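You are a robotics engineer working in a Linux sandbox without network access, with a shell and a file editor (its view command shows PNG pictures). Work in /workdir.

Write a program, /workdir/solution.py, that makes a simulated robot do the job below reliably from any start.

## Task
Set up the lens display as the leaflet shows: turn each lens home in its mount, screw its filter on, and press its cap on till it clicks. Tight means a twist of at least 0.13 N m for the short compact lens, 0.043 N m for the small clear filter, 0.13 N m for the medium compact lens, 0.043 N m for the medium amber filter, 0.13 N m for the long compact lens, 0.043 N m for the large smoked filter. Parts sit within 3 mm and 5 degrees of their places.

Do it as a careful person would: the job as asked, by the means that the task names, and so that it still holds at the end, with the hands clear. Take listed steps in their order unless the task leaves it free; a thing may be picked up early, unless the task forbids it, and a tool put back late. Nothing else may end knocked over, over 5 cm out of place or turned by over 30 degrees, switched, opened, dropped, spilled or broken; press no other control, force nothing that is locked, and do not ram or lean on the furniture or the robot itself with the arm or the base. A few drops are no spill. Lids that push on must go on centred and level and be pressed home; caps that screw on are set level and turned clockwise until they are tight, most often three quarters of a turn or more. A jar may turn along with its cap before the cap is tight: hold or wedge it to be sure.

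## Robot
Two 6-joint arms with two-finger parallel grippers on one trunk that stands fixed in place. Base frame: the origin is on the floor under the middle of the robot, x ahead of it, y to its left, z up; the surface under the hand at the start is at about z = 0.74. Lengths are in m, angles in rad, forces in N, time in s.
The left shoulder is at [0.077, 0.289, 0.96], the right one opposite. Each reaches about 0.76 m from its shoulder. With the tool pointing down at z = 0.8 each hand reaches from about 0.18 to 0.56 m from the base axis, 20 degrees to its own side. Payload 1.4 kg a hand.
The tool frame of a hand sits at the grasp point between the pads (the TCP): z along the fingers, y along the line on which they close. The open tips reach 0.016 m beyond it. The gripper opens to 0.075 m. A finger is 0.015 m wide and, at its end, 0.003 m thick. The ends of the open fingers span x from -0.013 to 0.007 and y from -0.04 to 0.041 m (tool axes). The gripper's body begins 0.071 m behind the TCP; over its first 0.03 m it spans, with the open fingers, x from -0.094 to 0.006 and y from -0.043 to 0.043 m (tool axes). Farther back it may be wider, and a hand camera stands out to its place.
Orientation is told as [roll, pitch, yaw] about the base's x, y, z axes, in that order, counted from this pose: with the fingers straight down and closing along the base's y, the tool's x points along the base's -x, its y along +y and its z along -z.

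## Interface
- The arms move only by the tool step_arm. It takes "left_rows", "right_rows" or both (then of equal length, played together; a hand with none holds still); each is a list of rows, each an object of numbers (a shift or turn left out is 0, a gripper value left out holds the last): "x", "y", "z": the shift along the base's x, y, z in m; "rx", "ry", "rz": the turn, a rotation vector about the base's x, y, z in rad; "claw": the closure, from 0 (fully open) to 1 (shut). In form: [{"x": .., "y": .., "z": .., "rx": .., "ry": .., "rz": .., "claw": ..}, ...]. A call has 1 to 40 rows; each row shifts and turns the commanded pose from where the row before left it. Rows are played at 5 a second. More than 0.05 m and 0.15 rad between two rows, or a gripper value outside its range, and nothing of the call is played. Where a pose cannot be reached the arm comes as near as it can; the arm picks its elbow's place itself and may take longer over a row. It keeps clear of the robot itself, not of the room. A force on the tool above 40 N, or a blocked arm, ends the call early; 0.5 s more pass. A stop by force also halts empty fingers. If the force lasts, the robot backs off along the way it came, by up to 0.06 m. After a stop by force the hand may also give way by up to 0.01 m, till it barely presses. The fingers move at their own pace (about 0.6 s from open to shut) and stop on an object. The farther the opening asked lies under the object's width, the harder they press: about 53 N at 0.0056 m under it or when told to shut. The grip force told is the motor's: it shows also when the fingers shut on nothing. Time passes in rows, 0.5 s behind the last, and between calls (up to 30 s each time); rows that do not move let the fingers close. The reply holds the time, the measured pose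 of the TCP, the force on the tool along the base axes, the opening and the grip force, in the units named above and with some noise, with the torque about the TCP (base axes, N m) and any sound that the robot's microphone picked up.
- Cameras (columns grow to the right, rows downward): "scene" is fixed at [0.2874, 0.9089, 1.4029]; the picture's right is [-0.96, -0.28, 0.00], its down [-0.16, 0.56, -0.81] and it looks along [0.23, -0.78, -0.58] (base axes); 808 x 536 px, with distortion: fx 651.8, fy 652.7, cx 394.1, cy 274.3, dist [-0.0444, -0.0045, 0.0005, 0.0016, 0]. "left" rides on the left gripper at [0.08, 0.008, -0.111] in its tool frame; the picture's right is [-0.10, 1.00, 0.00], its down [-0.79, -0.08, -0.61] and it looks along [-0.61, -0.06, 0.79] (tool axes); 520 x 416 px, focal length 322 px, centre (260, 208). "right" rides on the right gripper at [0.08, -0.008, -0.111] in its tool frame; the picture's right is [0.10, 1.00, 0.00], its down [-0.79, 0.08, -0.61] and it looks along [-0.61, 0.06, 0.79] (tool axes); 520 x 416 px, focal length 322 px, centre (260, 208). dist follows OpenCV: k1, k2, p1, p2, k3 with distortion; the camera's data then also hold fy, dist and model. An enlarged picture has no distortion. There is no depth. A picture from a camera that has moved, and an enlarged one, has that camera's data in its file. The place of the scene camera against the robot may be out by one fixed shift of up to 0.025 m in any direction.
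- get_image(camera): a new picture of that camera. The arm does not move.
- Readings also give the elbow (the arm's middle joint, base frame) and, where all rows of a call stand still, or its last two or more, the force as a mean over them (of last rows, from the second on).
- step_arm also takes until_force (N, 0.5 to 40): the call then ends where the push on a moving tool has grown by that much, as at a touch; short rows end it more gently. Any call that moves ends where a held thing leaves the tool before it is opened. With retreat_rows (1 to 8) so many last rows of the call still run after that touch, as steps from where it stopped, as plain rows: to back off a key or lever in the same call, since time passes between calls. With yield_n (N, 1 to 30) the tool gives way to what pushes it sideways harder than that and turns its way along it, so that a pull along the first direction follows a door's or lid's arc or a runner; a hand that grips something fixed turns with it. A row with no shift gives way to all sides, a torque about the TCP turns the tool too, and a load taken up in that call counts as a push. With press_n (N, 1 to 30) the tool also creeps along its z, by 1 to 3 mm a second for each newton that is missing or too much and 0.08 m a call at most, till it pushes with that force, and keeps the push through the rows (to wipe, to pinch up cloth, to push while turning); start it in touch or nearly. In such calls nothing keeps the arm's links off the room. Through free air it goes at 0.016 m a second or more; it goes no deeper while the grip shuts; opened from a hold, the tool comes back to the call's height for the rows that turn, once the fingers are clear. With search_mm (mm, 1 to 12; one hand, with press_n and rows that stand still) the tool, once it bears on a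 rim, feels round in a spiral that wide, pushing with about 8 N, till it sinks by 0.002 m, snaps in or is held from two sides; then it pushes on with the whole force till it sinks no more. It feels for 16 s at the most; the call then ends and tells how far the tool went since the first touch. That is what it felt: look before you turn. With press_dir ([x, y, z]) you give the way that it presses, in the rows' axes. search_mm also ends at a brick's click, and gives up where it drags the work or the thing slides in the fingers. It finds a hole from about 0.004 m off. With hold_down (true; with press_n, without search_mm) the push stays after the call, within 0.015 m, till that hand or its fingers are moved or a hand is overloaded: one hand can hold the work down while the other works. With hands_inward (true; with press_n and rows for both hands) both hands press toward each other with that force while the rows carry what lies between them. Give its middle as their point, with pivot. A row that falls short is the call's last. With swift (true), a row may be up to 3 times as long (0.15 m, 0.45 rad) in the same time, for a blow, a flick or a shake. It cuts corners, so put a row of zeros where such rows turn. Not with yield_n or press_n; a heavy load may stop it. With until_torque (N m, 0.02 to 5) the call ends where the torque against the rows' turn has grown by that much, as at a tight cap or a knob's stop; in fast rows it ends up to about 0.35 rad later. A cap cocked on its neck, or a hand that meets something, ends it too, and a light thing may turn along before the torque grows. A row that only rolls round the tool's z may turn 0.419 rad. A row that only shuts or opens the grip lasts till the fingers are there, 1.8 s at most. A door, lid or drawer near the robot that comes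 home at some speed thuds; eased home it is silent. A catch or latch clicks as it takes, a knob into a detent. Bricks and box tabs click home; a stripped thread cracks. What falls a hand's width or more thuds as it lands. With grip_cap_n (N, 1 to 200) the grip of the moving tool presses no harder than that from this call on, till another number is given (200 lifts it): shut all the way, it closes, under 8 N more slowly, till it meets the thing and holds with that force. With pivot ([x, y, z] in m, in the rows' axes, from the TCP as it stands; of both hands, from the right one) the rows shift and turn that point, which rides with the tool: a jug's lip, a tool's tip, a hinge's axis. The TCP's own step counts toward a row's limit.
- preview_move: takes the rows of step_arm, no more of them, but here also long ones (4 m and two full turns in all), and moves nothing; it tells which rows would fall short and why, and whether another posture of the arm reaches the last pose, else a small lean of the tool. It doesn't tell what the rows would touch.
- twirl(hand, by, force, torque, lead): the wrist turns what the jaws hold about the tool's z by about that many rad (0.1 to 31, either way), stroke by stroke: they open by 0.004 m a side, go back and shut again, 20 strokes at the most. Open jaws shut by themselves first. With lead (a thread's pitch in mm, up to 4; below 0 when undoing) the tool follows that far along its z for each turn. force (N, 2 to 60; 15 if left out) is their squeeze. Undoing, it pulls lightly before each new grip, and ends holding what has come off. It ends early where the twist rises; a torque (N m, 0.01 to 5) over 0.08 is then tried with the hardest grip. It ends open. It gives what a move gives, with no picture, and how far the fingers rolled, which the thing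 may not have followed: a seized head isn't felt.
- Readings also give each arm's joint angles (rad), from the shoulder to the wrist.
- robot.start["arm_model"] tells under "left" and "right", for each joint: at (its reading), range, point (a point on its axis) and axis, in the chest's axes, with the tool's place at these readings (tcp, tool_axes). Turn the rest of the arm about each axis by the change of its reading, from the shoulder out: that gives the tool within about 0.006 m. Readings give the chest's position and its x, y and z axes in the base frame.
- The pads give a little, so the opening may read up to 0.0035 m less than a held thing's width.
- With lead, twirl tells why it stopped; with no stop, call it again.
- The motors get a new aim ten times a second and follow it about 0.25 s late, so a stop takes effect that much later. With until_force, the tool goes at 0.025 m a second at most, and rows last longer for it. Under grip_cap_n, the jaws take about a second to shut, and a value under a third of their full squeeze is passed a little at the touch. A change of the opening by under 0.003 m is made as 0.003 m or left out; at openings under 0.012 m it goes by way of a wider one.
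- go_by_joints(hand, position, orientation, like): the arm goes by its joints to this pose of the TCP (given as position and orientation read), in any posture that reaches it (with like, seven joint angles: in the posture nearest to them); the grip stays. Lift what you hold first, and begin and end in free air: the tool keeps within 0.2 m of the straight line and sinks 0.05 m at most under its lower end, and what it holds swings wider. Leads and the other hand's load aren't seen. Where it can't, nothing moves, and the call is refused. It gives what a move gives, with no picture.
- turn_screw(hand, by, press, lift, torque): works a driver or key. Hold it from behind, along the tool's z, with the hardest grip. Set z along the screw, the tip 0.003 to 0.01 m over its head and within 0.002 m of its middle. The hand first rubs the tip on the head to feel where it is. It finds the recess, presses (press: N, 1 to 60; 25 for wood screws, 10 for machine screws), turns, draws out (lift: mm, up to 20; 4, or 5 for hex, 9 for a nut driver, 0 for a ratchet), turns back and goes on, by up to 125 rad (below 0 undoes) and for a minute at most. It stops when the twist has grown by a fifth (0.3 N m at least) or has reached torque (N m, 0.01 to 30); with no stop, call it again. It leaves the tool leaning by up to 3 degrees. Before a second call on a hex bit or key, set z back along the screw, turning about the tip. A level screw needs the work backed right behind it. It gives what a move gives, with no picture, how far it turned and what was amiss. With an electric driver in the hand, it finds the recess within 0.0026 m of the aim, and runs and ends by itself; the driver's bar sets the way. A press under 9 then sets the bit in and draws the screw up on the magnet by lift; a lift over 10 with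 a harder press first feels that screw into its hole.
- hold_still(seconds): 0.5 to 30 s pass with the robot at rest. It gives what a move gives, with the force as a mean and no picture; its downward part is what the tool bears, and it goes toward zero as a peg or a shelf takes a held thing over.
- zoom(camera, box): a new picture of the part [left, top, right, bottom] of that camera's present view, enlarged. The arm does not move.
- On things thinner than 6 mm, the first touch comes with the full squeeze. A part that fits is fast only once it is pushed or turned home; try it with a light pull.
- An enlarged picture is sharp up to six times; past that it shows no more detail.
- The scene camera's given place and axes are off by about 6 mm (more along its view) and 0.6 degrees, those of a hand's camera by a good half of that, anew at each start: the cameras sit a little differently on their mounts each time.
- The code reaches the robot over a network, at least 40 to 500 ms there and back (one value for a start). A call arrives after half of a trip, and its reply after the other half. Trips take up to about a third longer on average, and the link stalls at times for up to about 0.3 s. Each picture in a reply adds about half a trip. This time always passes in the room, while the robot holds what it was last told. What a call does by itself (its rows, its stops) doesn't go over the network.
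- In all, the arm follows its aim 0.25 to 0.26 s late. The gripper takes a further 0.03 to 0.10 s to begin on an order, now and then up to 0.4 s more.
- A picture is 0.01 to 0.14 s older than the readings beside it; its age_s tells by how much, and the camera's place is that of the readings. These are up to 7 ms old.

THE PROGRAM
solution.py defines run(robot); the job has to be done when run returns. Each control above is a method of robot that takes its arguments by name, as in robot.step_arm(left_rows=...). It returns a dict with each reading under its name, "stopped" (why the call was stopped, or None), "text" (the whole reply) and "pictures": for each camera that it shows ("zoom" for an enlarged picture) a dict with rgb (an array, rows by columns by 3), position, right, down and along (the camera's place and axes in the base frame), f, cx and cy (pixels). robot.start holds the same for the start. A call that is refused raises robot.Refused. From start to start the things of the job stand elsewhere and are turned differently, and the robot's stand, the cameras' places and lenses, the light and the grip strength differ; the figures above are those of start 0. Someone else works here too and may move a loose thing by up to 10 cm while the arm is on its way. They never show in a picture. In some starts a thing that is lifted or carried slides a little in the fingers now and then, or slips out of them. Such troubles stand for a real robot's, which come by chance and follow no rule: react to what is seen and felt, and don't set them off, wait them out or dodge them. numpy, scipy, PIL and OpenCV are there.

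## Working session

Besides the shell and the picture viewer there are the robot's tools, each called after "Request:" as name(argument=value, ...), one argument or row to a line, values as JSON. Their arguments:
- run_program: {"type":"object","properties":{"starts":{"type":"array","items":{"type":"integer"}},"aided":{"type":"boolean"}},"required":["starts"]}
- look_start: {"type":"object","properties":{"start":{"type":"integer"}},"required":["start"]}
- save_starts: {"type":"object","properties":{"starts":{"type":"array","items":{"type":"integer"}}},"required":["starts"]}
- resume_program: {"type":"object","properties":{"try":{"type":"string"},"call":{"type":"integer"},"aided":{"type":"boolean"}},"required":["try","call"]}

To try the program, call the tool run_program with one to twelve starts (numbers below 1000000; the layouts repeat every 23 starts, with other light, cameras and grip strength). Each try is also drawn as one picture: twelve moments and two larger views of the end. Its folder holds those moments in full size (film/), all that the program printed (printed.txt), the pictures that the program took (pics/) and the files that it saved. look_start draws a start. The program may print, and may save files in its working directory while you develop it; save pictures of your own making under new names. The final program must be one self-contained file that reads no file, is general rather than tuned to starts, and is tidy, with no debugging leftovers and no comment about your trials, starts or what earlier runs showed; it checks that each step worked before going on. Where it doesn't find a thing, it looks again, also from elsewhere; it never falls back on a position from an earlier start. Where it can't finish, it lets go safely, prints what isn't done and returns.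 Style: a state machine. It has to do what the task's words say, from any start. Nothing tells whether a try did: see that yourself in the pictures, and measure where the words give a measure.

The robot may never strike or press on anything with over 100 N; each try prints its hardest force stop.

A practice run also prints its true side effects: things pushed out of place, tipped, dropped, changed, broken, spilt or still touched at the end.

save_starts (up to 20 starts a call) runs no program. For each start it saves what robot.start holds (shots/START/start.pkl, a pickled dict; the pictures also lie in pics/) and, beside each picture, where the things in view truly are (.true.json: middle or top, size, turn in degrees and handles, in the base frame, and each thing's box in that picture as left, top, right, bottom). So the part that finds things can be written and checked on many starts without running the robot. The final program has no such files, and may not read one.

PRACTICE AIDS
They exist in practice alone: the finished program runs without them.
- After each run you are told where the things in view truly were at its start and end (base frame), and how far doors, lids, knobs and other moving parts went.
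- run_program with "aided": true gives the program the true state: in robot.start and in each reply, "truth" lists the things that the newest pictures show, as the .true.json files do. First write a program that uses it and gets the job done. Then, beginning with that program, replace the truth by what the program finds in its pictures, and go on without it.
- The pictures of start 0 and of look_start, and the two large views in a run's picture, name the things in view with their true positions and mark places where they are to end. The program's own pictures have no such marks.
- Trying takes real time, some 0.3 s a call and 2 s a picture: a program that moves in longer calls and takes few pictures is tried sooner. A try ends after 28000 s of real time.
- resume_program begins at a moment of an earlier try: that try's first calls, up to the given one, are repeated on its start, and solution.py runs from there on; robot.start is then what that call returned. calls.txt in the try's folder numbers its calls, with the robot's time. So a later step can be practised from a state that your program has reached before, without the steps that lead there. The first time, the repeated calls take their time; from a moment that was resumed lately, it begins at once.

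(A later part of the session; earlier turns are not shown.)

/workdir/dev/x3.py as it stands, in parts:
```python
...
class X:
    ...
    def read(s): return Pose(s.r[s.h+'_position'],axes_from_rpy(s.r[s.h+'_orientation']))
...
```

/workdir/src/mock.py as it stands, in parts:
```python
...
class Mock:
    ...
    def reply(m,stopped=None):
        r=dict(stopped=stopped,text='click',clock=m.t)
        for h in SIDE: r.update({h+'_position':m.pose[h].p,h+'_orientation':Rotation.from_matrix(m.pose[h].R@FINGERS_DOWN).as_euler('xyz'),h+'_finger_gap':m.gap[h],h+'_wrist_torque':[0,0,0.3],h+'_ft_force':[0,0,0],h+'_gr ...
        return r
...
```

```bash
cd /workdir/src; cat p6_*.py; cat mock.py; cat build.py; cat log_wrap.py
```

```text
# ---------------------------------------------------------------------------------------------------------------
# Choosing the arm, the grasp and the way
# ---------------------------------------------------------------------------------------------------------------

HEADINGS = np.arange(36) * 10 * DEG
BACK_OFF, HOVER = 0.045, 0.05
DETOUR = 1.0


def lack(value, least, plenty):
    """0 where there is plenty, 1 at the least that will do, infinite below that."""
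    return np.where(value < least, np.inf, np.clip((plenty - value) / (plenty - least), 0, 1) ** 2)


def upright(pose):
    return pose.axis[2] > math.cos(30 * DEG)


def squared(pose):
    """The pose of a round part without its turn about its own axis, and level if it nearly is."""
    return pointing(pose.p, UP if pose.axis[2] > math.cos(7 * DEG) else pose.axis)


def opening(part):
    return min(2 * part.radius + 0.02, OPEN)


def strain(arm, tools, gap, things, least_bend=0.2):
    """How awkward each tool pose is for the arm: 0 is easy, infinite will not do."""
    q = arm.joints(tools)
    room = np.minimum(q - JOINT_LOW, JOINT_HIGH - q)
    cost = (lack(room[..., [0, 1, 3, 4]].min(-1), 0.05, 0.3) + lack(room[..., 5], 0.08, 0.4)
            + lack(room[..., 2], least_bend, 0.8) + 0.1 * q[..., 5] ** 2 + 0.2 * (q[..., 4] - math.pi / 2) ** 2)
    usable = np.isfinite(cost)
    fingers, body = arm.clearances(tools[usable], gap, [Table, Leaflet, *things])
    cost[usable] += (lack(fingers[:, 0], 0.001, 0.003) + lack(fingers[:, 2:].min(1, initial=1), 0.003, 0.012)
                     + 2 * lack(body[:, 0], 0.01, 0.045) + lack(body[:, 2:].min(1, initial=1), 0.006, 0.03)
                     + 20 * np.maximum(-body[:, 1], 0))
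    return cost


def handling(arm, part, tools, things):
    """The strain of taking or releasing the part with these tool poses, with the ways there and away."""
    cost = strain(arm, tools, opening(part), things)
    usable = np.isfinite(cost)
    for way in (tools[usable].axis * -BACK_OFF, UP * HOVER):
        cost[usable] += 0.3 * strain(arm, tools[usable].shifted(way), opening(part), things, least_bend=0.05)
    return cost


class Grips:
    """Ways to hold a part: pairs of lean and depth, each at any heading."""

    def __init__(self, part, leans, depths, cost):
        self.part, (leans, depths) = part, grid(leans * DEG, depths)
        self.poses = part.grip(*np.broadcast_arrays(HEADINGS, leans[:, None], depths[:, None]))
        self.leans, self.depths, self.cost = leans, depths, cost(leans, depths)

    def costs(self, arm, places, things, wanted=True):
        """The cost for each place of the part, each grip and each heading; only for the wanted grips."""
        wanted = np.broadcast_to(wanted, self.leans.shape)
        tools = Pose(places.p[..., None, None, :], places.R[..., None, None, :, :]) @ self.poses[wanted]
        cost = np.full(places.p.shape[:-1] + self.poses.p.shape[:-1], np.inf)
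        if wanted.any():
            cost[..., wanted, :] = handling(arm, self.part, tools, things)
        return cost


def grips_from_above(part):
    if isinstance(part, Disc):
        return Grips(part, np.arange(0, 46, 5), [part.bite], lambda lean, depth: 1.5 * lean ** 2)
    return Grips(part, np.arange(0, 63, 4), [part.bite, 0.009], lambda lean, depth: lean ** 2 + 100 * (part.bite - depth))


def grips_from_aside(lens):
    return Grips(lens, np.arange(-140, 141, 10), lens.height * np.array([0.3, 0.5, 0.7]),
                 lambda lean, depth: 20 * (depth / lens.height - 0.5) ** 2)


class Move:
    """Take the part with this arm and grip and put it in this place on the table; with no place, on its seat."""

    def __init__(self, cost, arm, grip, place):
        self.cost, self.arm, self.grip, self.place = cost, arm, grip, place


def resting(part, spots, axes):
    """Poses of the part on the table, with its middle over each of the spots and its axis each of these ways."""
    poses = [pointing((spot + axis * part.height / 2) * [1, 1, 0] + UP * part.resting_height(axis), axis)
             for spot in spots for axis in axes]
    return Pose([pose.p for pose in poses], [pose.R for pose in poses])


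def apart_from(things, part):
    """The things, without the part and what it is to sit on."""
    stack = [part]
    while isinstance(stack[-1].base, Part):
        stack.append(stack[-1].base)
    return [thing for thing in things if thing not in stack]


def plan_move(arms, part, spots, things):
    """The first move of the easiest way to the seat: straight there, by way of a standing place on the table,
    or, for a lens that points the wrong way, by way of a lying place too. None if there is no way."""
    pose, things = squared(part.pose), [thing for thing in things if thing is not part]
    last = grips_from_above(part)
    first = last if upright(pose) or isinstance(part, Disc) else grips_from_aside(part)
    take = {arm: first.costs(arm, pose, things) + first.cost[:, None] for arm in arms}
    usable = {arm: np.isfinite(take[arm].min(-1)) for arm in arms}
    takers = [arm for arm in arms if usable[arm].any()]
    seat = {arm: last.costs(arm, part.seat(), apart_from(things, part), last.leans < 46 * DEG).min(-1) + last.cost
            for arm in arms}
    moves = []

    def consider(arm, onward, places=None):
        cost = take[arm].min(-1) + onward
        if np.isfinite(cost.min()):
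            place, grip = np.unravel_index(cost.argmin(), cost.shape)
            moves.append(Move(cost.min(), arm, first.poses[grip, take[arm][grip].argmin()],
                              None if places is None else places[place]))

    def putting(arm, grips, places, wanted):
        return grips.costs(arm, places, things, wanted).min(-1) + grips.cost + length(places.p - pose.p)[:, None]

    for arm in takers if first is last else ():
        consider(arm, seat[arm][None])
    if not takers or not len(spots) or any(move.cost < 2 * DETOUR for move in moves):
        return min(moves, key=lambda move: move.cost, default=None)

    standing = resting(part, spots, [UP])
    from_standing = DETOUR + length(standing.p - part.seat().p) + np.min(
        [(putting(arm, last, standing, np.isfinite(seat[arm])) + seat[arm]).min(-1) for arm in arms], 0)
    for arm in takers:
        consider(arm, putting(arm, first, standing, usable[arm]) + from_standing[:, None], standing)

    for arm in takers if first is not last and not any(move.cost < 6 * DETOUR for move in moves) else ():
        handy = spots[np.argsort(np.abs(length(spots - SHOULDER[arm.hand]) - 0.48) + 0.2 * length(spots - pose.p))[:4]]
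        lying, raising = resting(part, handy, spokes(8)), np.abs(first.leans) < 61 * DEG
        raised = (putting(arm, first, standing, raising) + from_standing[:, None]).min(0)
        at_lying = putting(arm, first, lying, usable[arm] | raising)
        consider(arm, at_lying + (at_lying + raised).min(-1, keepdims=True) + DETOUR, lying)
    return min(moves, key=lambda move: move.cost, default=None)


def plan_stroke(arms, part, things):
    """The arm and its grips, from start to end, for a long and easy clockwise stroke on the seated part."""
    strokes = []
    for arm, lean in itertools.product(arms, np.arange(0, 46, 5) * DEG):
        headings = arm.heading_to(part.pose.p) + np.arange(110, -111, -5) * DEG
        grips = part.grip(headings, lean + 0 * headings, part.bite)
        cost = strain(arm, Pose(part.pose.p) @ grips, opening(part), apart_from(things, part), least_bend=0.35)
        for start in range(len(headings) - 1):
            total = np.maximum.accumulate(cost[start:])[1:] + 1.5 / (headings[start] - headings[start + 1:])
            strokes.append((total.min() + 1.5 * lean ** 2, arm, grips[start:start + total.argmin() + 2]))
    cost, arm, grips = min(strokes, key=lambda stroke: stroke[0])
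    if not np.isfinite(cost):
        raise Trouble("no arm can turn it where it sits")
    return arm, grips


def plan_roll(arm, lens, things):
    """The pose of the shut fingers on top of a lying lens, and the level way that rolls it towards the arm."""
    way = unit(np.cross(lens.pose.axis, UP))
    way *= np.sign(way @ (SHOULDER[arm.hand] - lens.middle))
    over, along, heading, lean, roll = grid(np.array([30, 20, 10, 0]) * DEG, [-0.012, 0, 0.012], [-0.2, 0, 0.2],
                                            np.arange(40, 91, 5) * DEG, np.array([-90, 0, 90]) * DEG)
    tips = (lens.middle + np.outer(along, lens.pose.axis)
            + (lens.radius + 0.003) * (np.outer(np.cos(over), UP) - np.outer(np.sin(over), way)))
    R = tool_axes(arm.heading_to(lens.middle) + heading, lean) @ turn(UP, roll)
    tools = Pose(tips - R @ UP * Fingers.TIP, R)
    cost = strain(arm, tools, 0, [thing for thing in things if thing is not lens]) - 3 * over + 20 * np.abs(along) + lean
    if not np.isfinite(cost.min()):
        raise Trouble("it lies out of reach")
    best = cost.argmin()
    return tools[best], way * lens.radius * (over[best] + math.sin(over[best]) + 0.5)


def vantage(arm, point, things, distance, lean=0.1, sideways=0.0):
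    """A tool pose, near the wished one, from which the hand's camera shows the point clear of the fingers."""
    far, leans, turns = grid(distance + np.array([-0.03, 0, 0.03, 0.06, 0.1, 0.15, 0.22]), np.arange(-0.4, 0.95, 0.1),
                             sideways + np.arange(-0.6, 0.61, 0.2))
    R = tool_axes(arm.heading_to(point) + turns, leans)
    tools = Pose(point - R @ [-0.37, 0, 0.93] * far[:, None] - R @ arm.mount.p, R)
    cost = (strain(arm, tools, OPEN, things, least_bend=0.35) + lack(tools.p[:, 2], TABLE + 0.11, TABLE + 0.12)
            + 4 * np.abs(far - distance) + np.abs(leans - lean) + 0.6 * np.abs(turns - sideways))
    return tools[cost.argmin()] if np.isfinite(cost.min()) else None
import sys,os,subprocess
subprocess.run([sys.executable,'/workdir/src/build.py'])
from t12 import *
import t12
src=open('/workdir/solution.py').read(); G={}; exec(compile(src,'solution.py','exec'),G); os.chdir('/tmp')
s=int(sys.argv[1]); P,T=B[s]; _,_,spots=bed(s); Pose=G['Pose']
class Mock:
    class Refused(Exception): pass
    def __init__(m):
        m.start=st; m.pose={h:G['Arm'](FakeRobot(st),h).pose for h in SIDE}; m.pose={h:G['forward'](h,G['inverse'](h,readpose(st,h))) for h in SIDE}; m.gap={h:0.075 for h in SIDE}; m.t=0; m.mount={h:m.pose[h].inverse()@G['camera_of'](st['pictures'][h]) for h in SIDE}; m.k=0
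    def reply(m,stopped=None):
        r=dict(stopped=stopped,text='click',clock=m.t)
        for h in SIDE: r.update({h+'_position':m.pose[h].p,h+'_orientation':Rotation.from_matrix(m.pose[h].R@FINGERS_DOWN).as_euler('xyz'),h+'_finger_gap':m.gap[h],h+'_wrist_torque':[0,0,0.3],h+'_ft_force':[0,0,0],h+'_grasp_force':0})
        return r
    def go_by_joints(m,**k): return m.reply()
    def step_arm(m,left_rows=None,right_rows=None,**o):
        h='left' if left_rows else 'right'; j=J and J[0]; assert 1<=len(left_rows or right_rows)<=40
        for r in left_rows or right_rows:
            d=np.array([r[k] for k in ('x','y','z','rx','ry','rz')]); assert length(d[:3])<=0.05 and length(d[3:])<=0.15; m.pose[h]=m.pose[h].moved(d); m.t+=0.2
            if 'claw' in r: m.gap[h]=0.075*(1-r['claw']) if r['claw']<1 else 2*j.part.radius-0.0005
        m.t+=0.7; m.k+='until_torque' in o
        return m.reply('torque' if 'until_torque' in o and m.k%3==0 else None)
    def get_image(m,camera):
        c=m.pose[camera]@m.mount[camera]; p=dict(st['pictures'][camera]); p.update(position=c.p,right=c.R[:,0],down=c.R[:,1],along=c.R[:,2]); return dict(pictures={camera:p,'zoom':p})
    def zoom(m,camera,box): assert 0<=box[0]<box[2]<=520 and 0<=box[1]<box[3]<=416,box; return m.get_image(camera)
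J=[]; Job=G['Job']
def calibrate(j):
    J.append(j); j.rail.pose=Pose(*P['rail']); j.rail.colours=('yellow','green','blue'); j.spots=spots
    for p in j.parts: p.pose=Pose(*P[p.name])
    j.view_from_afar(j.rail.pose.p,0.28,-0.2,0.9)
    return j.next_part
Job.calibrate=calibrate; G['calibrate_camera']=lambda *a:None; Job.match=lambda j,v,sh,g,r,sp:g; G['looks_like']=lambda *a:True
def search(j,v,w): pass
Job.search=search
def lower(a,goal,push): a.line(goal,pace=0.003)
G['Arm'].lower=lower; G['BACKLASH'][:]=1e-9; G['STIFFNESS'][:]=1e9
G['run'](Mock()); print(G['LOGF'][-1])
"""build.py [final] [resume=RUN:call:state] [verbose=a,b] [extra=file] [parts=N]"""
import sys,glob,pickle,zlib,re
o=dict(a.split('=',1) if '=' in a else (a,1) for a in sys.argv[1:])
s=''.join(open(f).read() for f in sorted(glob.glob('/workdir/src/p[0-9]_*.py')))
if 'final' not in o:
    res=None
    if 'resume' in o:
        run,n,st=o['resume'].split(':'); S=pickle.load(open(glob.glob(f'/workdir/runs/{run}*/fits.pkl')[0],'rb'))['snap']; res=(int(n),st,zlib.compress(S[int(n),st]))
    job=s[s.index('    # States: getting to know'):]; states=[n for n in re.findall(r'\n    def (\w+)\(self\):',job)]
    s+='\nRESUME=%r\nVERBOSE=%r\nSTATES=%r\n'%(res,o.get('verbose','').split(','),states)+open('/workdir/src/log_wrap.py').read()
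    if 'parts' in o: s+='''
def halt_(j):
    if len(j.waiting)<=9-%s: raise Halt
wrap(Job,'next_part',before=halt_)
'''%o['parts']
    if 'extra' in o: s+=open(o['extra']).read()
compile(s,'s','exec'); open('/workdir/solution.py','w').write(s); print(len(s.split('\n')),'lines')


# ======== development logging (not part of the final program) ========
import pickle, time, traceback, zlib
NAMES={'short lens':'short compact lens','medium lens':'medium compact lens','long lens':'long compact lens','clear filter':'small clear filter','amber filter':'medium amber filter','smoked filter':'large smoked filter','small cap':'small pinch cap','medium cap':'medium pinch cap','large cap':'large pinch cap','lens display rail':'lens display rail'}
LOGF=[]; FITS=[]; TRUTH={}; CUR={'n':0,'clock':0,'job':None}; SNAP={}
def mm(v): return '['+' '.join('%.1f'%(x*1000) for x in np.ravel(v))+']'
def log(*a): LOGF.append('%4d %6.1f '%(CUR['n'],CUR['clock'])+' '.join(str(x) for x in a))
class Spy:
    def __init__(s,robot): s._r=robot; s.start=robot.start; s.Refused=robot.Refused
    def __getattr__(s,name):
        f=getattr(s._r,name)
        def call(**k):
            r=f(**k); CUR['n']+=1; CUR['clock']=r.get('clock',CUR['clock'])
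            for t in r.get('truth') or []: TRUTH[t['name']]=t
            tx=r.get('text','')
            if name=='step_arm':
                h='left' if 'left_rows' in k else 'right'
                snd=[l for l in tx.split('\n') if any(w in l.lower() for w in ('sound','click','thud','crack','heard'))]
                if r['stopped'] or snd: log('      !',r['stopped'],snd)
                if CUR.get('verbose'): log('        rows',len(k[h+'_rows']),'F',r[h+'_ft_force'],'T',r[h+'_wrist_torque'],'gap',r[h+'_finger_gap'],'z %.4f'%r[h+'_position'][2])
            return r
        return call
def wrap(cls,name,after=None,before=None):
    f=getattr(cls,name)
    def g(self,*a,**k):
        n=CUR['n']; b=before(self,*a,**k) if before else None
        r=f(self,*a,**k)
        if after: after(self,r,CUR['n']-n,b,*a,**k)
        return r
    g.__name__=name; setattr(cls,name,g)
def tr(p):
    t=TRUTH.get(NAMES[p.name]); return '' if not t else 'true %s tilt %s yaw %s'%(mm(t['centre']),t['tilt'],t['yaw'])
def snap(j):
    r=[a.robot for a in j.arms]; pics=j.pictures; j.robot=None; j.pictures=[]
    for a in j.arms: a.robot=None; a.reply={k:v for k,v in a.reply.items() if k!='pictures'}; a.lens.rgb=None
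    b=pickle.dumps(plain(j,{})); j.robot=r[0]; j.pictures=pics
    for a in j.arms: a.robot=r[0]
    return b
def plain(o,memo):
    if id(o) in memo: return memo[id(o)]
    if isinstance(o,(Job,Arm,Part,Rail,Pose,Move,View)):
        d={'__cls':type(o).__name__}; memo[id(o)]=d
        for k,v in o.__dict__.items():
            if not callable(v): d[k]=plain(v,memo)
        return d
    if isinstance(o,list): return [plain(x,memo) for x in o]
    if isinstance(o,tuple): return tuple(plain(x,memo) for x in o)
    return o
def unplain(o,memo):
    if id(o) in memo: return memo[id(o)]
    if isinstance(o,dict) and '__cls' in o:
        x=object.__new__(globals()[o['__cls']]); memo[id(o)]=x
        for k,v in o.items():
            if k!='__cls': setattr(x,k,unplain(v,memo))
        return x
    if isinstance(o,list): return [unplain(x,memo) for x in o]
    if isinstance(o,tuple): return tuple(unplain(x,memo) for x in o)
    return o
def enter(name):
    def before(j):
        p=j.part; log('==',name,p.name if p else '',j.arm.hand if j.arm else '',(mm(p.middle) if p.pose is not None else 'nowhere')+' '+tr(p) if p else '')
        CUR['verbose']=name in VERBOSE
        if name not in ('survey','calibrate'): SNAP[CUR['n'],name]=snap(j)
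    return before
for s_ in STATES: wrap(Job,s_,before=enter(s_))
def after_plan(j,r,n,b):
    m=j.move
    if m: log('   move',m.arm.hand,'lean %.0f cost %.1f'%(math.acos(-m.grip.axis[2])/DEG*np.sign(1e-6-m.grip.R[2,0]),m.cost),'seat' if m.place is None else mm(m.place.p)+str(m.place.axis.round(1)),'spots',len(j.free()))
wrap(Job,'plan',after_plan)
def after_cal(j,r,n,b):
    for a in j.arms: log('   ',a.hand,(a.offsets/DEG).round(1),mm(a.shift))
    for p in j.parts: log('   ',p.name,'nowhere' if p.pose is None else mm(p.middle)+str(p.pose.axis.round(2)),tr(p))
    pickle.dump([(a.hand,p) for a,p in j.pictures],open('survey.pkl','wb'))
wrap(Job,'calibrate',after_cal)
_fit_pose=fit_pose; LAST=[]
def fit_pose(*a,**k):
    f=_fit_pose(*a,**k); LAST.append(f); return f
def keep(view,j,**k):
    FITS.append(dict(n=CUR['n'],jpg=cv2.imencode('.png',view.rgb)[1],f=view.f,centre=view.centre,camera=(view.camera.p,view.camera.R),white=view.white,screens=view.screens,job=snap(j),**k))
def after_match(j,f,n,b,view,shape,guess,reach,spread,tilts=()):
    held=j.arm.held is shape and not shape.seated; ok=shape.matches(f)
    log('    match#%d'%len(FITS),shape.name,'held' if held else '','OK' if ok else 'FAIL','%.2f %d'%(f.share(),f.count()),'d',mm(f.pose.p-guess.p),'tilt %.1f'%(angle_between(f.pose.axis,guess.axis)/DEG))
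    keep(view,j,kind='match',shape=shape.name,guess=(guess.p,guess.R),fit=(f.pose.p,f.pose.R),reach=reach,spread=spread,ok=ok,truth=dict(TRUTH))
wrap(Job,'match',after_match,lambda *a,**k:LAST.clear())
LEADS=[]
wrap(Arm,'nudge',lambda a,r,n,b,goal,point:LEADS.append((CUR['n'],a.hand,b,a.q,a.aim-a.give(a.q,a.load),a.pose@point-goal@point)),lambda a,*x:a.q)
def after_sync(a,r,n,b):
    if length(a.pose.p-b[0].p)>0.002: log('    sync moved',mm(a.pose.p-b[0].p),'lead',(b[1]/DEG).round(1),((a.aim-a.q)/DEG).round(1))
wrap(Arm,'sync',after_sync,lambda a:(a.pose,a.aim-a.q))
wrap(Job,'sits',lambda j,r,n,b:log('    sits',r))
def after_search(j,r,n,b,views,wanted):
    if len(views)==1:
        p=wanted[0]; log('    search#%d'%len(FITS),p.name,'nowhere' if p.pose is None else mm(p.middle)+str(p.pose.axis.round(2)),tr(p))
        keep(views[0],j,kind='search',shape=p.name,fit=None if p.pose is None else (p.pose.p,p.pose.R),ok=p.pose is not None)
    LAST.clear()
wrap(Job,'search',after_search)
def after_settle(a,r,n,b,goal,across,height,point=np.zeros(3)): log('    settle',b,'->',mm(a.pose@point-goal@point),'rot %.1f'%(length(a.pose.gap_to(goal)[3:])/DEG),'calls',n)
wrap(Arm,'settle',after_settle,lambda a,goal,across,height,point=np.zeros(3):mm(a.pose@point-goal@point))
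wrap(Arm,'lower',lambda a,r,n,b,goal,push:log('    lower',mm(a.pose.p-goal.p),'rot %.1f'%(length(a.pose.gap_to(goal)[3:])/DEG),'calls',n,tr(a.held) if a.held else ''))
wrap(Arm,'set_gap',lambda a,r,n,b,gap,squeeze=None:log('    grip',mm(a.gap),a.reply[a.hand+'_grasp_force'],'moved',mm(a.pose.p-b)) if gap==0 else None,lambda a,*x,**k:a.pose.p)
def after_follow(a,r,n,b,poses,load=None,**o):
    if 'until_torque' in o: log('    stroke %.0f of %.0f'%(-rotvec(a.pose.R@b.R.T)[2]/DEG,-rotvec(poses.R[-1]@b.R.T)[2]/DEG),'lean %.0f'%(math.acos(-b.axis[2])/DEG),'off',mm(a.pose.p-poses.p[-1]),'T',a.reply[a.hand+'_wrist_torque'],'F',a.reply[a.hand+'_ft_force'],'gap',mm(a.gap))
wrap(Arm,'follow',after_follow,lambda a,*x,**k:a.pose)
wrap(Arm,'press',lambda a,r,n,b,load,rows=2,at=None:log('    press',load[:3],'moved',mm(a.pose.p-at.p),'rot %.1f'%(length(a.pose.gap_to(at)[3:])/DEG),'F',a.reply[a.hand+'_ft_force'],'gap',mm(a.gap)) if at is not None else None)
_print=print
def print(*a): log('PRINT',*a); _print(*a)
class Halt(Exception): pass
def run(robot):
    spy=Spy(robot); j=Job(spy) if RESUME is None else unplain(pickle.loads(zlib.decompress(RESUME[2])),{})
    try:
        if RESUME is None: j.run()
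        else:
            CUR['n']=RESUME[0]; j.robot=spy
            for a in j.arms: a.robot=spy
            j.survey=getattr(j,RESUME[1]); j.run()
    except Halt: log('halt')
    except Exception: log(traceback.format_exc()); _print(traceback.format_exc()[-600:])
    open('log.txt','w').write('\n'.join(LOGF)+'\n'); pickle.dump(dict(fits=FITS,snap=SNAP,leads=LEADS),open('fits.pkl','wb'))
```

```bash
cd /workdir/src; sed -n 1,290p p7_*.py
```

```text
# ---------------------------------------------------------------------------------------------------------------
# The job, as a state machine
# ---------------------------------------------------------------------------------------------------------------

LOOKOUTS = {"left": ((0.3, 0.05), (-0.5, 0.05), (-0.65, 0.5), (-0.1, 0.5), (0.45, 0.5)),
            "right": ((-0.2, 0.0), (0.3, 0.0), (0.0, 0.35), (0.6, 0.35))}
RAIL_VIEWS = ((0.28, -0.2, 0.9), (0.3, 0.4, 0.0), (0.33, 0.1, 0.4), (0.28, -0.2, -0.9))
FINGER_BOX = [110, 110, 410, 350]
FINE = (0.003, 0.002, 0.001, 0.0007)
SETBACKS = 10
TURNING_GRIP, CARRYING_GRIP = 20, 32
CAP_FORCES, SNAPS = (7, 10, 13, 16, 19), ("snap", "click")
SEEK = np.array([[0, 0, 0], [0, 0, 0], [-1, 0, 0], [1, 0, 0], [0, 0, 0], [0, 1, 0], [0, -1, 0], [-1.6, 0, 0]]) * 0.0016


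def lookout(hand, heading, lean):
    return Pose(SHOULDER[hand] + turn(UP, heading) @ [0.24, 0, 0.02], tool_axes(heading, lean))


def levelled(pose):
    return Pose([*pose.p[:2], TABLE], turn(UP, math.atan2(pose.R[1, 0], pose.R[0, 0])))


def merit(fit):
    return fit.share() ** 2 * math.sqrt(fit.count())


class Job:
    """Each state is a method that does one step, checks it, and gives the next state."""

    def __init__(self, robot):
        self.robot = robot
        self.arms = [Arm(robot, hand) for hand in SIDE]
        self.rail, self.parts = make_things()
        self.waiting = list(self.parts)
        self.arm = self.part = self.move = None
        self.pictures, self.spots = [], np.zeros((0, 3))
        self.setbacks = self.moves = self.tries = 0
        self.display_lost = False

    def run(self):
        state = self.survey
        while state:
            try:
                state = state()
            except (Trouble, self.robot.Refused) as trouble:
                print(f"{self.part.name if self.part else 'looking round'}: {trouble}")
                self.setbacks += 1
                state = self.recover if self.setbacks < SETBACKS + 3 else None
        undone = [part.name for part in self.parts if not part.done]
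        print("Not done: " + ", ".join(undone) if undone else "The lens display is set up.")

    # What is known

    def placed(self):
        """The parts whose places are known, brought up to date."""
        for part in self.parts:
            if part.seated and isinstance(part, Disc):
                part.pose = part.seat()
        if self.arm and self.arm.held and not self.arm.held.seated:
            self.arm.held.pose = self.arm.pose @ self.arm.hold
        return [part for part in self.parts if part.pose is not None]

    def things(self):
        return [thing for thing in (self.rail, *self.placed()) if thing.pose is not None and thing is not self.arm.held]

    def free(self):
        """The spots of bare table that nothing has come to since."""
        return self.spots[np.all([thing.distance(self.spots + UP * 0.01) > 0.055 for thing in self.things()], 0)]

    # Moving and looking

    def use(self, arm):
        """Makes this arm the working one, with the other out of its way."""
        if arm is not self.arm:
            self.arm, = (other for other in self.arms if other is not arm)
            self.park()
            self.arm = arm

    def nearest_arm(self, point):
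        return min(self.arms, key=lambda arm: length(point - SHOULDER[arm.hand]))

    def park(self):
        self.go(lookout(self.arm.hand, -0.85 * SIDE[self.arm.hand], 0), OPEN)

    def go(self, tool, gap=None):
        self.arm.travel(tool, [Table, Leaflet, *self.things()], gap)

    def view_from_afar(self, point, distance, lean=0.1, sideways=0.0):
        """Goes where the camera shows the point; tells whether the arm can."""
        tool = vantage(self.arm, point, self.things(), distance, lean, sideways)
        if tool is not None:
            self.go(tool, None if self.arm.held else OPEN)
        return tool is not None

    def scene_view(self):
        self.park()
        height, width = self.robot.start["pictures"]["scene"]["rgb"].shape[:2]
        picture = self.robot.zoom(camera="scene", box=[0, 0, width, height])["pictures"]["zoom"]
        return View(picture, camera_of(picture), white_of(picture["rgb"]))

    def views_all_round(self):
        for arm in sorted(self.arms, key=lambda arm: arm is not self.arm):
            self.use(arm)
            for heading, lean in LOOKOUTS[arm.hand]:
                self.go(lookout(arm.hand, heading, lean), OPEN)
                yield arm.look()
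        yield self.scene_view()

    def search(self, views, wanted):
        """Gives the wanted parts the poses at which the views show them best, and the others of them none."""
        for part in wanted:
            part.pose = None
        for kind in (Lens, Disc):
            sought, others, found = [part for part in wanted if isinstance(part, kind)], self.placed(), []
            for view in views if sought else ():
                if kind is Lens:
                    fits = [(lens, match_lens(view, lens, pixel, others))
                            for lens in sought for pixel in band_pixels(view, lens, self.rail, others)]
                    found += [(lens, fit) for lens, fit in fits if lens.matches(fit)]
                else:
                    loose = [part for part in self.parts if isinstance(part, Disc) and part not in others]
                    found += [(disc, fit) for disc, fit in find_discs(view, loose, others) if disc in sought
                              and min(length(fit.pose.p - self.rail.mount(c).p) for c in self.rail.colours) > 0.025]
            for part, fit in sorted(found, key=lambda item: -merit(item[1])):
                if part.pose is None and all(other.distance(fit.pose.p) > 0.005 for other in self.placed()):
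                    part.pose = fit.pose

    def match(self, view, shape, guess, reach, spread, tilts=(np.zeros(3),)):
        """The best fit of the shape within about `reach` of the guess, which may also be tilted in these ways."""
        others = [part for part in self.placed()
                  if part is not shape and not (isinstance(shape, Lens) and part in shape.riders())]
        if isinstance(shape, Lens) and shape.lifted:
            others.append(Bore(self.rail.mount(shape.colour)))
        ray = unit(guess.p - view.camera.p)
        starts = [slide(view, shape, guess.shifted(ray * depth).turned(tilt), reach, others)[1]
                  for depth in ((0, -0.008, 0.008) if reach > 0.01 else (0,)) for tilt in tilts]
        return max((fit_pose([view], shape, start, FINE, spread, others, guess) for start in starts), key=Fit.count)

    def sight(self, part, reach):
        """Looks at a loose part from close by and corrects its pose; tells whether it is there."""
        view = self.arm.look(part.pose @ part.hull(), reach + 0.006)
        guess = squared(part.pose)
        tilt = 0.02 if isinstance(part, Disc) and guess.axis[2] == 1 else 0.15
        fit = self.match(view, part, guess, reach, np.array([0.012, 0.012, 0.012, tilt, tilt, 0.15]))
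        if part.matches(fit):
            part.pose = fit.pose
        return part.matches(fit)

    def view_seat(self, margin):
        """An enlarged view of the lens that the part belongs on, or of its bare mount."""
        lens = self.part.lens()
        points = (lens.pose if lens.seated else lens.seat()) @ (lens.hull() * [1.2, 1.2, 1])
        if not lens.seated:
            points = points[points[:, 2] < TABLE + 0.03]
        return self.arm.look(np.concatenate([points, self.part.seat() @ (SPOKES * self.part.radius)]), margin)

    def match_seat(self, view, reach):
        lens, give = self.part.lens(), 0.008 if reach > 0.01 else 0.002
        shape = lens if lens.seated else self.rail
        return shape, self.match(view, shape, shape.pose, reach, np.array([give, give, give, 0.01, 0.01, 0.02]))

    def sight_seat(self, reach):
        """Corrects the place of the display from a close look at the part's seat; tells whether that is there."""
        shape, fit = self.match_seat(self.view_seat(reach + 0.004), reach)
        if shape.matches(fit):
            lens = self.part.lens()
            near = shape.pose.inverse() @ (lens.pose.p if lens.seated else self.rail.mount(lens.colour).p)
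            shift = fit.pose @ near - shape.pose @ near
            for thing in (self.rail, *(part for part in self.parts if part.seated)):
                thing.pose = thing.pose.shifted(shift)
        return shape.matches(fit)

    def sight_held(self):
        """Corrects the pose of the part in the hand, which may have slid or swivelled on the pads."""
        arm, part = self.arm, self.part
        self.check_hold()
        axes = np.kron(np.eye(2), arm.pose.R)
        for reach, give, swivels in ((0.005, 0.002, (0, -3, 3)), (0.028, 0.015, (0, -4, 4, -12, 12, -24, 24))):
            guess = arm.pose @ arm.hold
            view = arm.look(guess @ part.hull(), reach + 0.003)
            spread = axes @ np.diag(np.square([give, 0.0005, give, 0.01, 20 * give, 0.01])) @ axes.T
            fit = self.match(view, part, guess, reach, spread, np.outer(swivels, arm.pose.R[:, 1]) * DEG)
            if part.matches(fit):
                arm.hold = arm.pose.inverse() @ fit.pose
                return True
        return False

    def sits(self):
        """Looks whether the part is on its seat, and takes note of that."""
        part, shares = self.part, []
        place = part.pose
        self.use(self.nearest_arm(part.seat().p))
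        part.pose, part.seated = part.seat(), True
        seen = self.view_from_afar(part.pose.p - UP * 0.02, 0.2, 0.35) and self.sight_seat(0.02)
        if seen and isinstance(part, Disc):
            view = self.view_seat(0.008)
            for part.seated, part.pose in ((False, None), (True, part.seat())):
                shares.append(self.match_seat(view, 0.003)[1].share())
        part.seated = bool(seen) and shares == sorted(shares)
        if not part.seated:
            part.pose = place
        return part.seated

    def gripped(self):
        """How much wider than the part the thing between the fingers is."""
        return self.arm.gap - 2 * self.part.radius

    def holds(self):
        return -0.0045 < self.gripped() < 0.003

    def check_hold(self):
        if not self.holds():
            raise Trouble("it is not in the fingers")

    def release(self):
        arm = self.arm
        arm.press(wrench(), rows=1)
        arm.set_gap(opening(self.part))
        arm.held, self.part.lifted = None, False
        arm.line(arm.pose.shifted(arm.pose.axis * -BACK_OFF + UP * 0.01))

    def tool_at(self, place):
        """The easiest tool pose that puts the held part in this place."""
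        tools = place @ Pose(R=turn(UP, HEADINGS)) @ self.arm.hold.inverse()
        cost = handling(self.arm, self.part, tools, apart_from(self.things(), self.part))
        if not np.isfinite(cost.min()):
            raise Trouble("the way it sits in the hand, it can't be put there")
        return tools[cost.argmin()]

    def hover_over(self, tool):
        """A pose above this one and, if there is room, beyond it, so that the held part does not hide its seat."""
        arm, things = self.arm, self.things()
        beyond = unit((tool.p - (tool @ arm.mount).p) * [1, 1, 0])
        tools = tool.shifted(UP * HOVER + np.outer([0.035, 0.02, 0], beyond))
        clear = arm.clearances(tools, arm.gap, things, arm.hold @ arm.held.hull())[0].min(-1)
        usable = (strain(arm, tools, arm.gap, things, least_bend=0.1) < 1.5) & (clear > 0.015)
        return tools[usable.argmax() if usable.any() else -1]

    # States: getting to know the table

    def survey(self):
        for arm in self.arms:
            arm.sync()
        self.pictures = []
        for arm in self.arms:
            self.use(arm)
            pictures, fingers = [], []
            for heading, lean in LOOKOUTS[arm.hand]:
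                self.go(lookout(arm.hand, heading, lean), OPEN)
                pictures.append(arm.picture())
                if lean < 0.1:
                    fingers.append(arm.picture(FINGER_BOX))
            arm.white = np.median([white_of(picture["rgb"]) for picture in pictures], 0)
            calibrate_camera(arm, fingers)
            self.pictures += [(arm, picture) for picture in pictures]
        return self.calibrate

    def calibrate(self):
        rail = self.rail
        found = [find_rail(arm.view_of(picture, OPEN), rail) for arm, picture in self.pictures]
        found = [item for item in found if item] or [find_rail(self.scene_view(), rail)]
        if found[0] is None:
            raise Trouble("the rail is not to be seen")
        fit, rail.colours = max(found, key=lambda item: item[0].count())
        rail.pose = levelled(fit.pose)
        for arm in reversed(self.arms):
            self.use(arm)
            for wish in RAIL_VIEWS:
                if self.view_from_afar(rail.pose.p, *wish):
                    self.pictures.append((arm, arm.picture()))
        calibrate_joints(self.arms, rail, list(rail_sights(rail, self.pictures)))
        views = [arm.view_of(picture, OPEN) for arm, picture in self.pictures]
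        self.spots = free_spots(views)
        self.search(views, self.parts)
        return self.next_part

    def find_display(self):
        """Looks for the rail, which is not where it was, and moves what is known of it and its lenses there."""
        rail = self.rail
        self.use(self.nearest_arm(rail.pose.p))
        nearby = (self.arm.look() for wish in RAIL_VIEWS if self.view_from_afar(rail.pose.p, *wish))
        for view in itertools.chain(nearby, self.views_all_round()):
            found = find_rail(view, Rail())
            if found:
                rail.pose, rail.colours = levelled(found[0].pose), found[1]
                for lens in self.parts[:3]:
                    if lens.seated:
```

```bash
cd /workdir/src; sed -n 290,560p p7_*.py
```

```text
                    if lens.seated:
                        lens.pose = lens.seat()
                break
        self.display_lost = False
        return self.find

    # States: fetching a part

    def next_part(self):
        while self.waiting:
            self.part = self.waiting.pop(0)
            self.setbacks = self.moves = self.tries = 0
            if isinstance(self.part, Lens):
                return self.find
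            if self.part.base.done:
                return self.find if self.part.pose is None else self.plan
        self.part = None
        return self.finish

    def look_over(self, place):
        """Looks for the part round this place, from two sides; tells whether it is there."""
        self.use(self.nearest_arm(place))
        for wish in ((0.22, 0.1, 0.0), (0.3, 0.2, 0.6)):
            if self.view_from_afar(place, *wish):
                self.search([self.arm.look(place + spokes(8) * 0.13)], [self.part])
                if self.part.pose is not None:
                    return True
        return False

    def find(self):
        part = self.part
        if part.pose is not None and self.look_over(part.middle):
            return self.plan
        if self.tries and self.sits():
            return self.seated
        for view in self.views_all_round():
            self.search([view], [part])
            if part.pose is not None and self.look_over(part.middle):
                return self.plan
        self.setbacks += 2
        raise Trouble("it is not to be seen")

    def plan(self):
        part = self.part
        self.moves += 1
        if self.moves > 30:
            self.setbacks = max(self.setbacks, SETBACKS)
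            raise Trouble("it gets no nearer to its seat")
        self.move = plan_move(self.arms, part, self.free(), self.things())
        far = min(length((part.middle - shoulder)[:2]) for shoulder in SHOULDER.values()) > 0.6
        if isinstance(part, Lens) and abs(part.pose.axis[2]) < 0.3 and far and not (self.move and self.move.cost < 9):
            return self.roll
        if self.move is None:
            part.pose, place = None, part.middle
            self.look_over(place)
            raise Trouble("no arm can take it where it is")
        return self.pick

    def roll(self):
        """Rolls a lens that lies too far out to be gripped a little nearer, under the fingertips."""
        lens = self.part
        self.use(self.nearest_arm(lens.middle))
        arm = self.arm
        tool, _ = plan_roll(arm, lens, self.things())
        self.go(tool.shifted(tool.axis * -0.02 + UP * 0.03), 0.05)
        if not self.sight(lens, 0.025):
            return self.find
        tool, way = plan_roll(arm, lens, self.things())
        arm.set_gap(0.004)
        arm.line(tool.shifted(UP * 0.012))
        arm.settle(tool.shifted(UP * 0.008), 0.003, 0.005)
        arm.lower(tool, 2.5)
        arm.line(arm.pose.shifted(way), pace=0.003, load=arm.load)
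        arm.line(arm.pose.shifted(UP * 0.04), pace=0.008)
        lens.pose = lens.pose.shifted(way / 2)
        return self.plan

    def pick(self):
        self.use(self.move.arm)
        arm, part, planned = self.arm, self.part, squared(self.part.pose)
        tool = planned @ self.move.grip
        self.go(tool.shifted(tool.axis * -BACK_OFF), opening(part))
        if not self.sight(part, 0.025):
            return self.find

        def grasp():
            return Pose(part.pose.p, rot(swing(planned.axis, squared(part.pose).axis)) @ planned.R) @ self.move.grip

        change, tool = tool.gap_to(grasp()), grasp()
        if length(change[:3]) > 0.02 or length(change[3:]) > 10 * DEG or arm.room(arm.joints(tool)) < 0.03:
            return self.plan
        arm.line(tool.shifted(tool.axis * -0.035))
        arm.settle(tool.shifted(tool.axis * -0.035), 0.003, 0.005)
        arm.line(tool.shifted(UP * 0.003), pace=0.008)
        if not self.sight(part, 0.006):
            raise Trouble("it is not between the fingers")
        arm.settle(grasp(), *((0.0015, 0.0008) if isinstance(part, Disc) else (0.002, 0.002)))
        arm.set_gap(0, CARRYING_GRIP)
        self.check_hold()
        arm.held, arm.hold = part, between_pads(arm.pose.inverse() @ grasp() @ self.move.grip.inverse())
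        part.lifted = True
        arm.line(arm.pose.shifted(UP * HOVER), pace=0.008)
        self.check_hold()
        return self.insert if self.move.place is None else self.set_down

    def set_down(self):
        arm, part, place = self.arm, self.part, self.move.place
        self.go(self.tool_at(place).shifted(UP * HOVER))
        self.sight_held()
        arm.line(arm.placing(place).shifted(UP * 0.012))
        arm.lower(arm.placing(place).shifted(UP * 0.003), 2)
        self.check_hold()
        part.pose = pointing((arm.pose @ arm.hold).p, place.axis)
        self.release()
        if self.setbacks >= SETBACKS:
            return self.next_part
        return self.find_display if self.display_lost else self.plan

    # States: fitting a part

    def insert(self):
        """Lowers the part into its seat. After a miss it aims a little to one side, then to another."""
        arm, part = self.arm, self.part
        self.go(self.hover_over(self.tool_at(part.seat())))
        if not self.sight_held():
            raise Trouble("it is not to be seen in the hand")
        if not self.sight_seat(0.02):
            self.display_lost = True
            raise Trouble("its seat is not to be seen")
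        aside = turn(UP, math.atan2(*(arm.pose.p - (arm.pose @ arm.mount).p)[1::-1])) @ SEEK[self.tries % len(SEEK)]
        self.tries += 1
        foot, rim = arm.hold @ (UP * -part.height), aside + UP * (part.slack + part.entry)
        arm.line(arm.placing(part.seat()).shifted(rim + UP * 0.025))
        arm.line(arm.placing(part.seat()).shifted(rim + UP * 0.009), pace=0.008)
        self.check_hold()
        self.sight_seat(0.004)
        tool = arm.placing(part.seat())
        arm.line(tool.shifted(rim + UP * 0.003), pace=0.003)
        arm.settle(tool.shifted(rim + UP * 0.002), 0.0007, 0.0015, foot)
        arm.sound = None
        arm.lower(tool.shifted(aside + UP * part.slack), 4)
        self.check_hold()
        if isinstance(part, Cap):
            return self.press_on
        miss = (arm.pose @ arm.hold) @ (UP * -part.height) - part.seat() @ (UP * (part.slack - part.height))
        if abs(miss[2]) > 0.003 or length(miss[:2]) > 0.0035:
            return self.withdraw
        part.pose, part.seated = part.seat(), True
        self.release()
        return self.tighten

    def withdraw(self):
        self.arm.line(self.arm.pose.shifted(UP * 0.025), pace=0.005)
        if self.tries % 4 == 0:
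            raise Trouble("it does not go into its seat")
        return self.insert

    def press_on(self):
        """Presses the cap, harder step by step, till it is heard to snap in, and once more to be sure it is home."""
        arm, part = self.arm, self.part
        place = arm.pose
        for force in CAP_FORCES:
            snapped = arm.sound in SNAPS
            if arm.press(wrench(UP * -force), at=place) or snapped:
                break
        arm.press(wrench(), rows=2)
        if arm.sound not in SNAPS:
            return self.withdraw
        part.seated = True
        self.release()
        part.seated = part.done = arm.sound in SNAPS
        return self.next_part if part.done else self.find

    def seated(self):
        """Goes on with a part that was found on its seat. A cap is taken again, to be pressed on."""
        if isinstance(self.part, Cap):
            self.part.seated = False
            return self.plan
        return self.tighten

    def regrip(self, grip):
        """Closes the fingers on the seated part; gives by how much they had to be raised to get it alone."""
        arm, part, raised = self.arm, self.part, 0
        for _ in range(4):
            arm.settle((Pose(part.pose.p) @ grip).shifted(UP * raised), 0.0014, 0.0008)
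            arm.set_gap(0, TURNING_GRIP)
            if -0.003 < self.gripped() < 0.0008:
                return raised
            raised += 0.0015 * np.sign(self.gripped())
            arm.set_gap(opening(part))
        raise Trouble("the fingers do not get a hold of it on its seat")

    def tighten(self):
        part = self.part
        self.placed()
        arm, grips = plan_stroke(self.arms, part, self.things())
        self.use(arm)
        tool = Pose(part.pose.p) @ grips[0]
        self.go(tool.shifted(tool.axis * -BACK_OFF), opening(part))
        if not self.sight_seat(0.02):
            raise Trouble("it is not to be seen on its seat")
        arm.line((Pose(part.pose.p) @ grips[0]).shifted(UP * 0.004), pace=0.008)
        self.sight_seat(0.004)
        turned, push = 0, wrench(UP * -3.5)
        while turned < part.most_turn:
            grips = grips.shifted(UP * self.regrip(grips[0]))
            start = arm.pose
            arm.press(push)
            stopped = arm.follow(Pose(part.pose.p) @ grips[1:], push, until_torque=part.twist)
            angle = (0.5 - rotvec(arm.pose.R @ start.R.T)[2]) % (2 * math.pi) - 0.5
            if stopped and angle < 10 * DEG:
                part.done = True
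                self.release()
                return self.next_part
            turned += max(angle, 0.3)
            arm.press(wrench(), rows=1)
            arm.set_gap(opening(part))
            back = grips[min(int(angle / (5 * DEG)), len(grips.p) - 1)::-1]
            arm.follow((Pose(part.pose.p) @ back[(len(back.p) - 1) % 2::2]).shifted(UP * 0.001))
        raise Trouble("it does not come tight")

    # States: getting out of trouble, and the end

    def recover(self):
        arm, part = self.arm, self.part
        if part is None:
            return self.survey if self.waiting and self.setbacks < 3 else None
        if arm.held and not part.seated and self.holds() and len(self.free()):
            arm.line(arm.pose.shifted(UP * 0.03))
            places = resting(part, self.free(), [UP])
            tools = Pose(places.p[:, None]) @ Pose(R=turn(UP, HEADINGS)) @ arm.hold.inverse()
            cost = handling(arm, part, tools, self.things()).min(-1) + 3 * length(places.p - arm.pose.p)
            self.move.place = places[cost.argmin()]
            return self.set_down
        self.placed()
        self.release()
        if self.setbacks >= SETBACKS:
            return self.next_part
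        return self.seated if part.seated and self.sits() else self.find

    def finish(self):
        self.park()
        return None


def between_pads(hold):
    """The pose of a part in the tool's frame once the pads have centred and squared it."""
    pivot = hold @ (UP * -(hold.p @ hold.axis))
    hold = hold.turned(swing(hold.axis, unit(hold.axis * [1, 0, 1])), about=pivot)
    return Pose(hold.p * [1, 0, 1], hold.R)


def rail_sights(rail, pictures):
    """What `calibrate_joints` needs, from those of the pictures that show all three mounts."""
    for arm, picture in pictures:
        view = arm.view_of(picture, OPEN)
        found = find_rail(view, rail)
        if found and found[1] == rail.colours:
            fit = fit_pose([view], rail, found[0].pose, FINE[1:], (0.05, 0.05, 0.05, 0.2, 0.2, 0.2))
            if min(fit.count(colour) for colour in rail.colours) > 20:
                q = inverse(arm.hand, camera_of(picture) @ arm.given_mount.inverse())
                covariance = 4 * np.linalg.inv(fit.information + np.eye(6)) + np.diag(np.repeat([0.001, 0.003], 3) ** 2)
                yield arm, q, arm.pose_at(q).inverse() @ fit.pose, covariance


def run(robot):
    Job(robot).run()
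```

```bash
cd /workdir/src; python - <<'E'
s=open('mock.py').read()
s=s.replace("text='click'","text='heard: snap'").replace("h+'_grasp_force':0}","h+'_grasp_force':0,h+'_joint angles':[0]*7}")
s=s.replace("Job.match=lambda j,v,sh,g,r,sp:g","Job.match=lambda j,v,sh,g,r,sp,t=0:G['Fit'](g,{k:100 for k in ('light','yellow','green','blue')},{k:100 for k in ('light','yellow','green','blue')})")
open('mock.py','w').write(s)
E
for s in 16 1 0; do timeout 500 python mock.py $s 2>&1 | tail -8; done; ls /workdir/runs | tail; df -h /workdir | tail -1
```

```text
long lens: it does not come tight
long lens: it does not come tight
long lens: it does not come tight
long lens: it does not come tight
long lens: it does not come tight
long lens: it does not come tight
Not done: short lens, medium lens, long lens, clear filter, amber filter, smoked filter, small cap, medium cap, large cap
 973 1781.4 PRINT Not done: short lens, medium lens, long lens, clear filter, amber filter, smoked filter, small cap, medium cap, large cap
long lens: it does not come tight
long lens: it does not come tight
long lens: it does not come tight
long lens: it does not come tight
long lens: it does not come tight
long lens: it does not come tight
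Not done: short lens, medium lens, long lens, clear filter, amber filter, smoked filter, small cap, medium cap, large cap
1098 1787.8 PRINT Not done: short lens, medium lens, long lens, clear filter, amber filter, smoked filter, small cap, medium cap, large cap
long lens: it does not come tight
long lens: it does not come tight
long lens: it does not come tight
long lens: it does not come tight
long lens: it does not come tight
long lens: it does not come tight
Not done: short lens, medium lens, long lens, clear filter, amber filter, smoked filter, small cap, medium cap, large cap
 935 1888.2 PRINT Not done: short lens, medium lens, long lens, clear filter, amber filter, smoked filter, small cap, medium cap, large cap
025_start20
025_start22
026_start16
027_start16
027_start22
028_start16
029_start16
029_start20
029_start22
030_start20
/dev/vda        252G  3.3G   78G   4% /
```

```bash
cd /workdir/src; python - <<'E'
s=open('mock.py').read()
s=s.replace("        for r in left_rows or right_rows:\n","        m.k+='until_torque' in o\n        if 'until_torque' in o and m.k%3==0: return m.reply('torque')\n        for r in left_rows or right_rows:\n")
s=s.replace("m.t+=0.7; m.k+='until_torque' in o\n        return m.reply('torque' if 'until_torque' in o and m.k%3==0 else None)","m.t+=0.7\n        return m.reply()")
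open('mock.py','w').write(s)
E
for s in 16 1 0; do timeout 500 python mock.py $s 2>&1 | tail -8; done; python build.py
```

```text
1980 lines
short lens: it does not come tight
medium lens: it does not come tight
The lens display is set up.
 468  654.1 PRINT The lens display is set up.
1980 lines
long lens: it does not come tight
The lens display is set up.
 503  654.3 PRINT The lens display is set up.
1980 lines
short lens: it does not come tight
medium lens: it does not come tight
long lens: it does not come tight
The lens display is set up.
 512  755.6 PRINT The lens display is set up.
1980 lines
```

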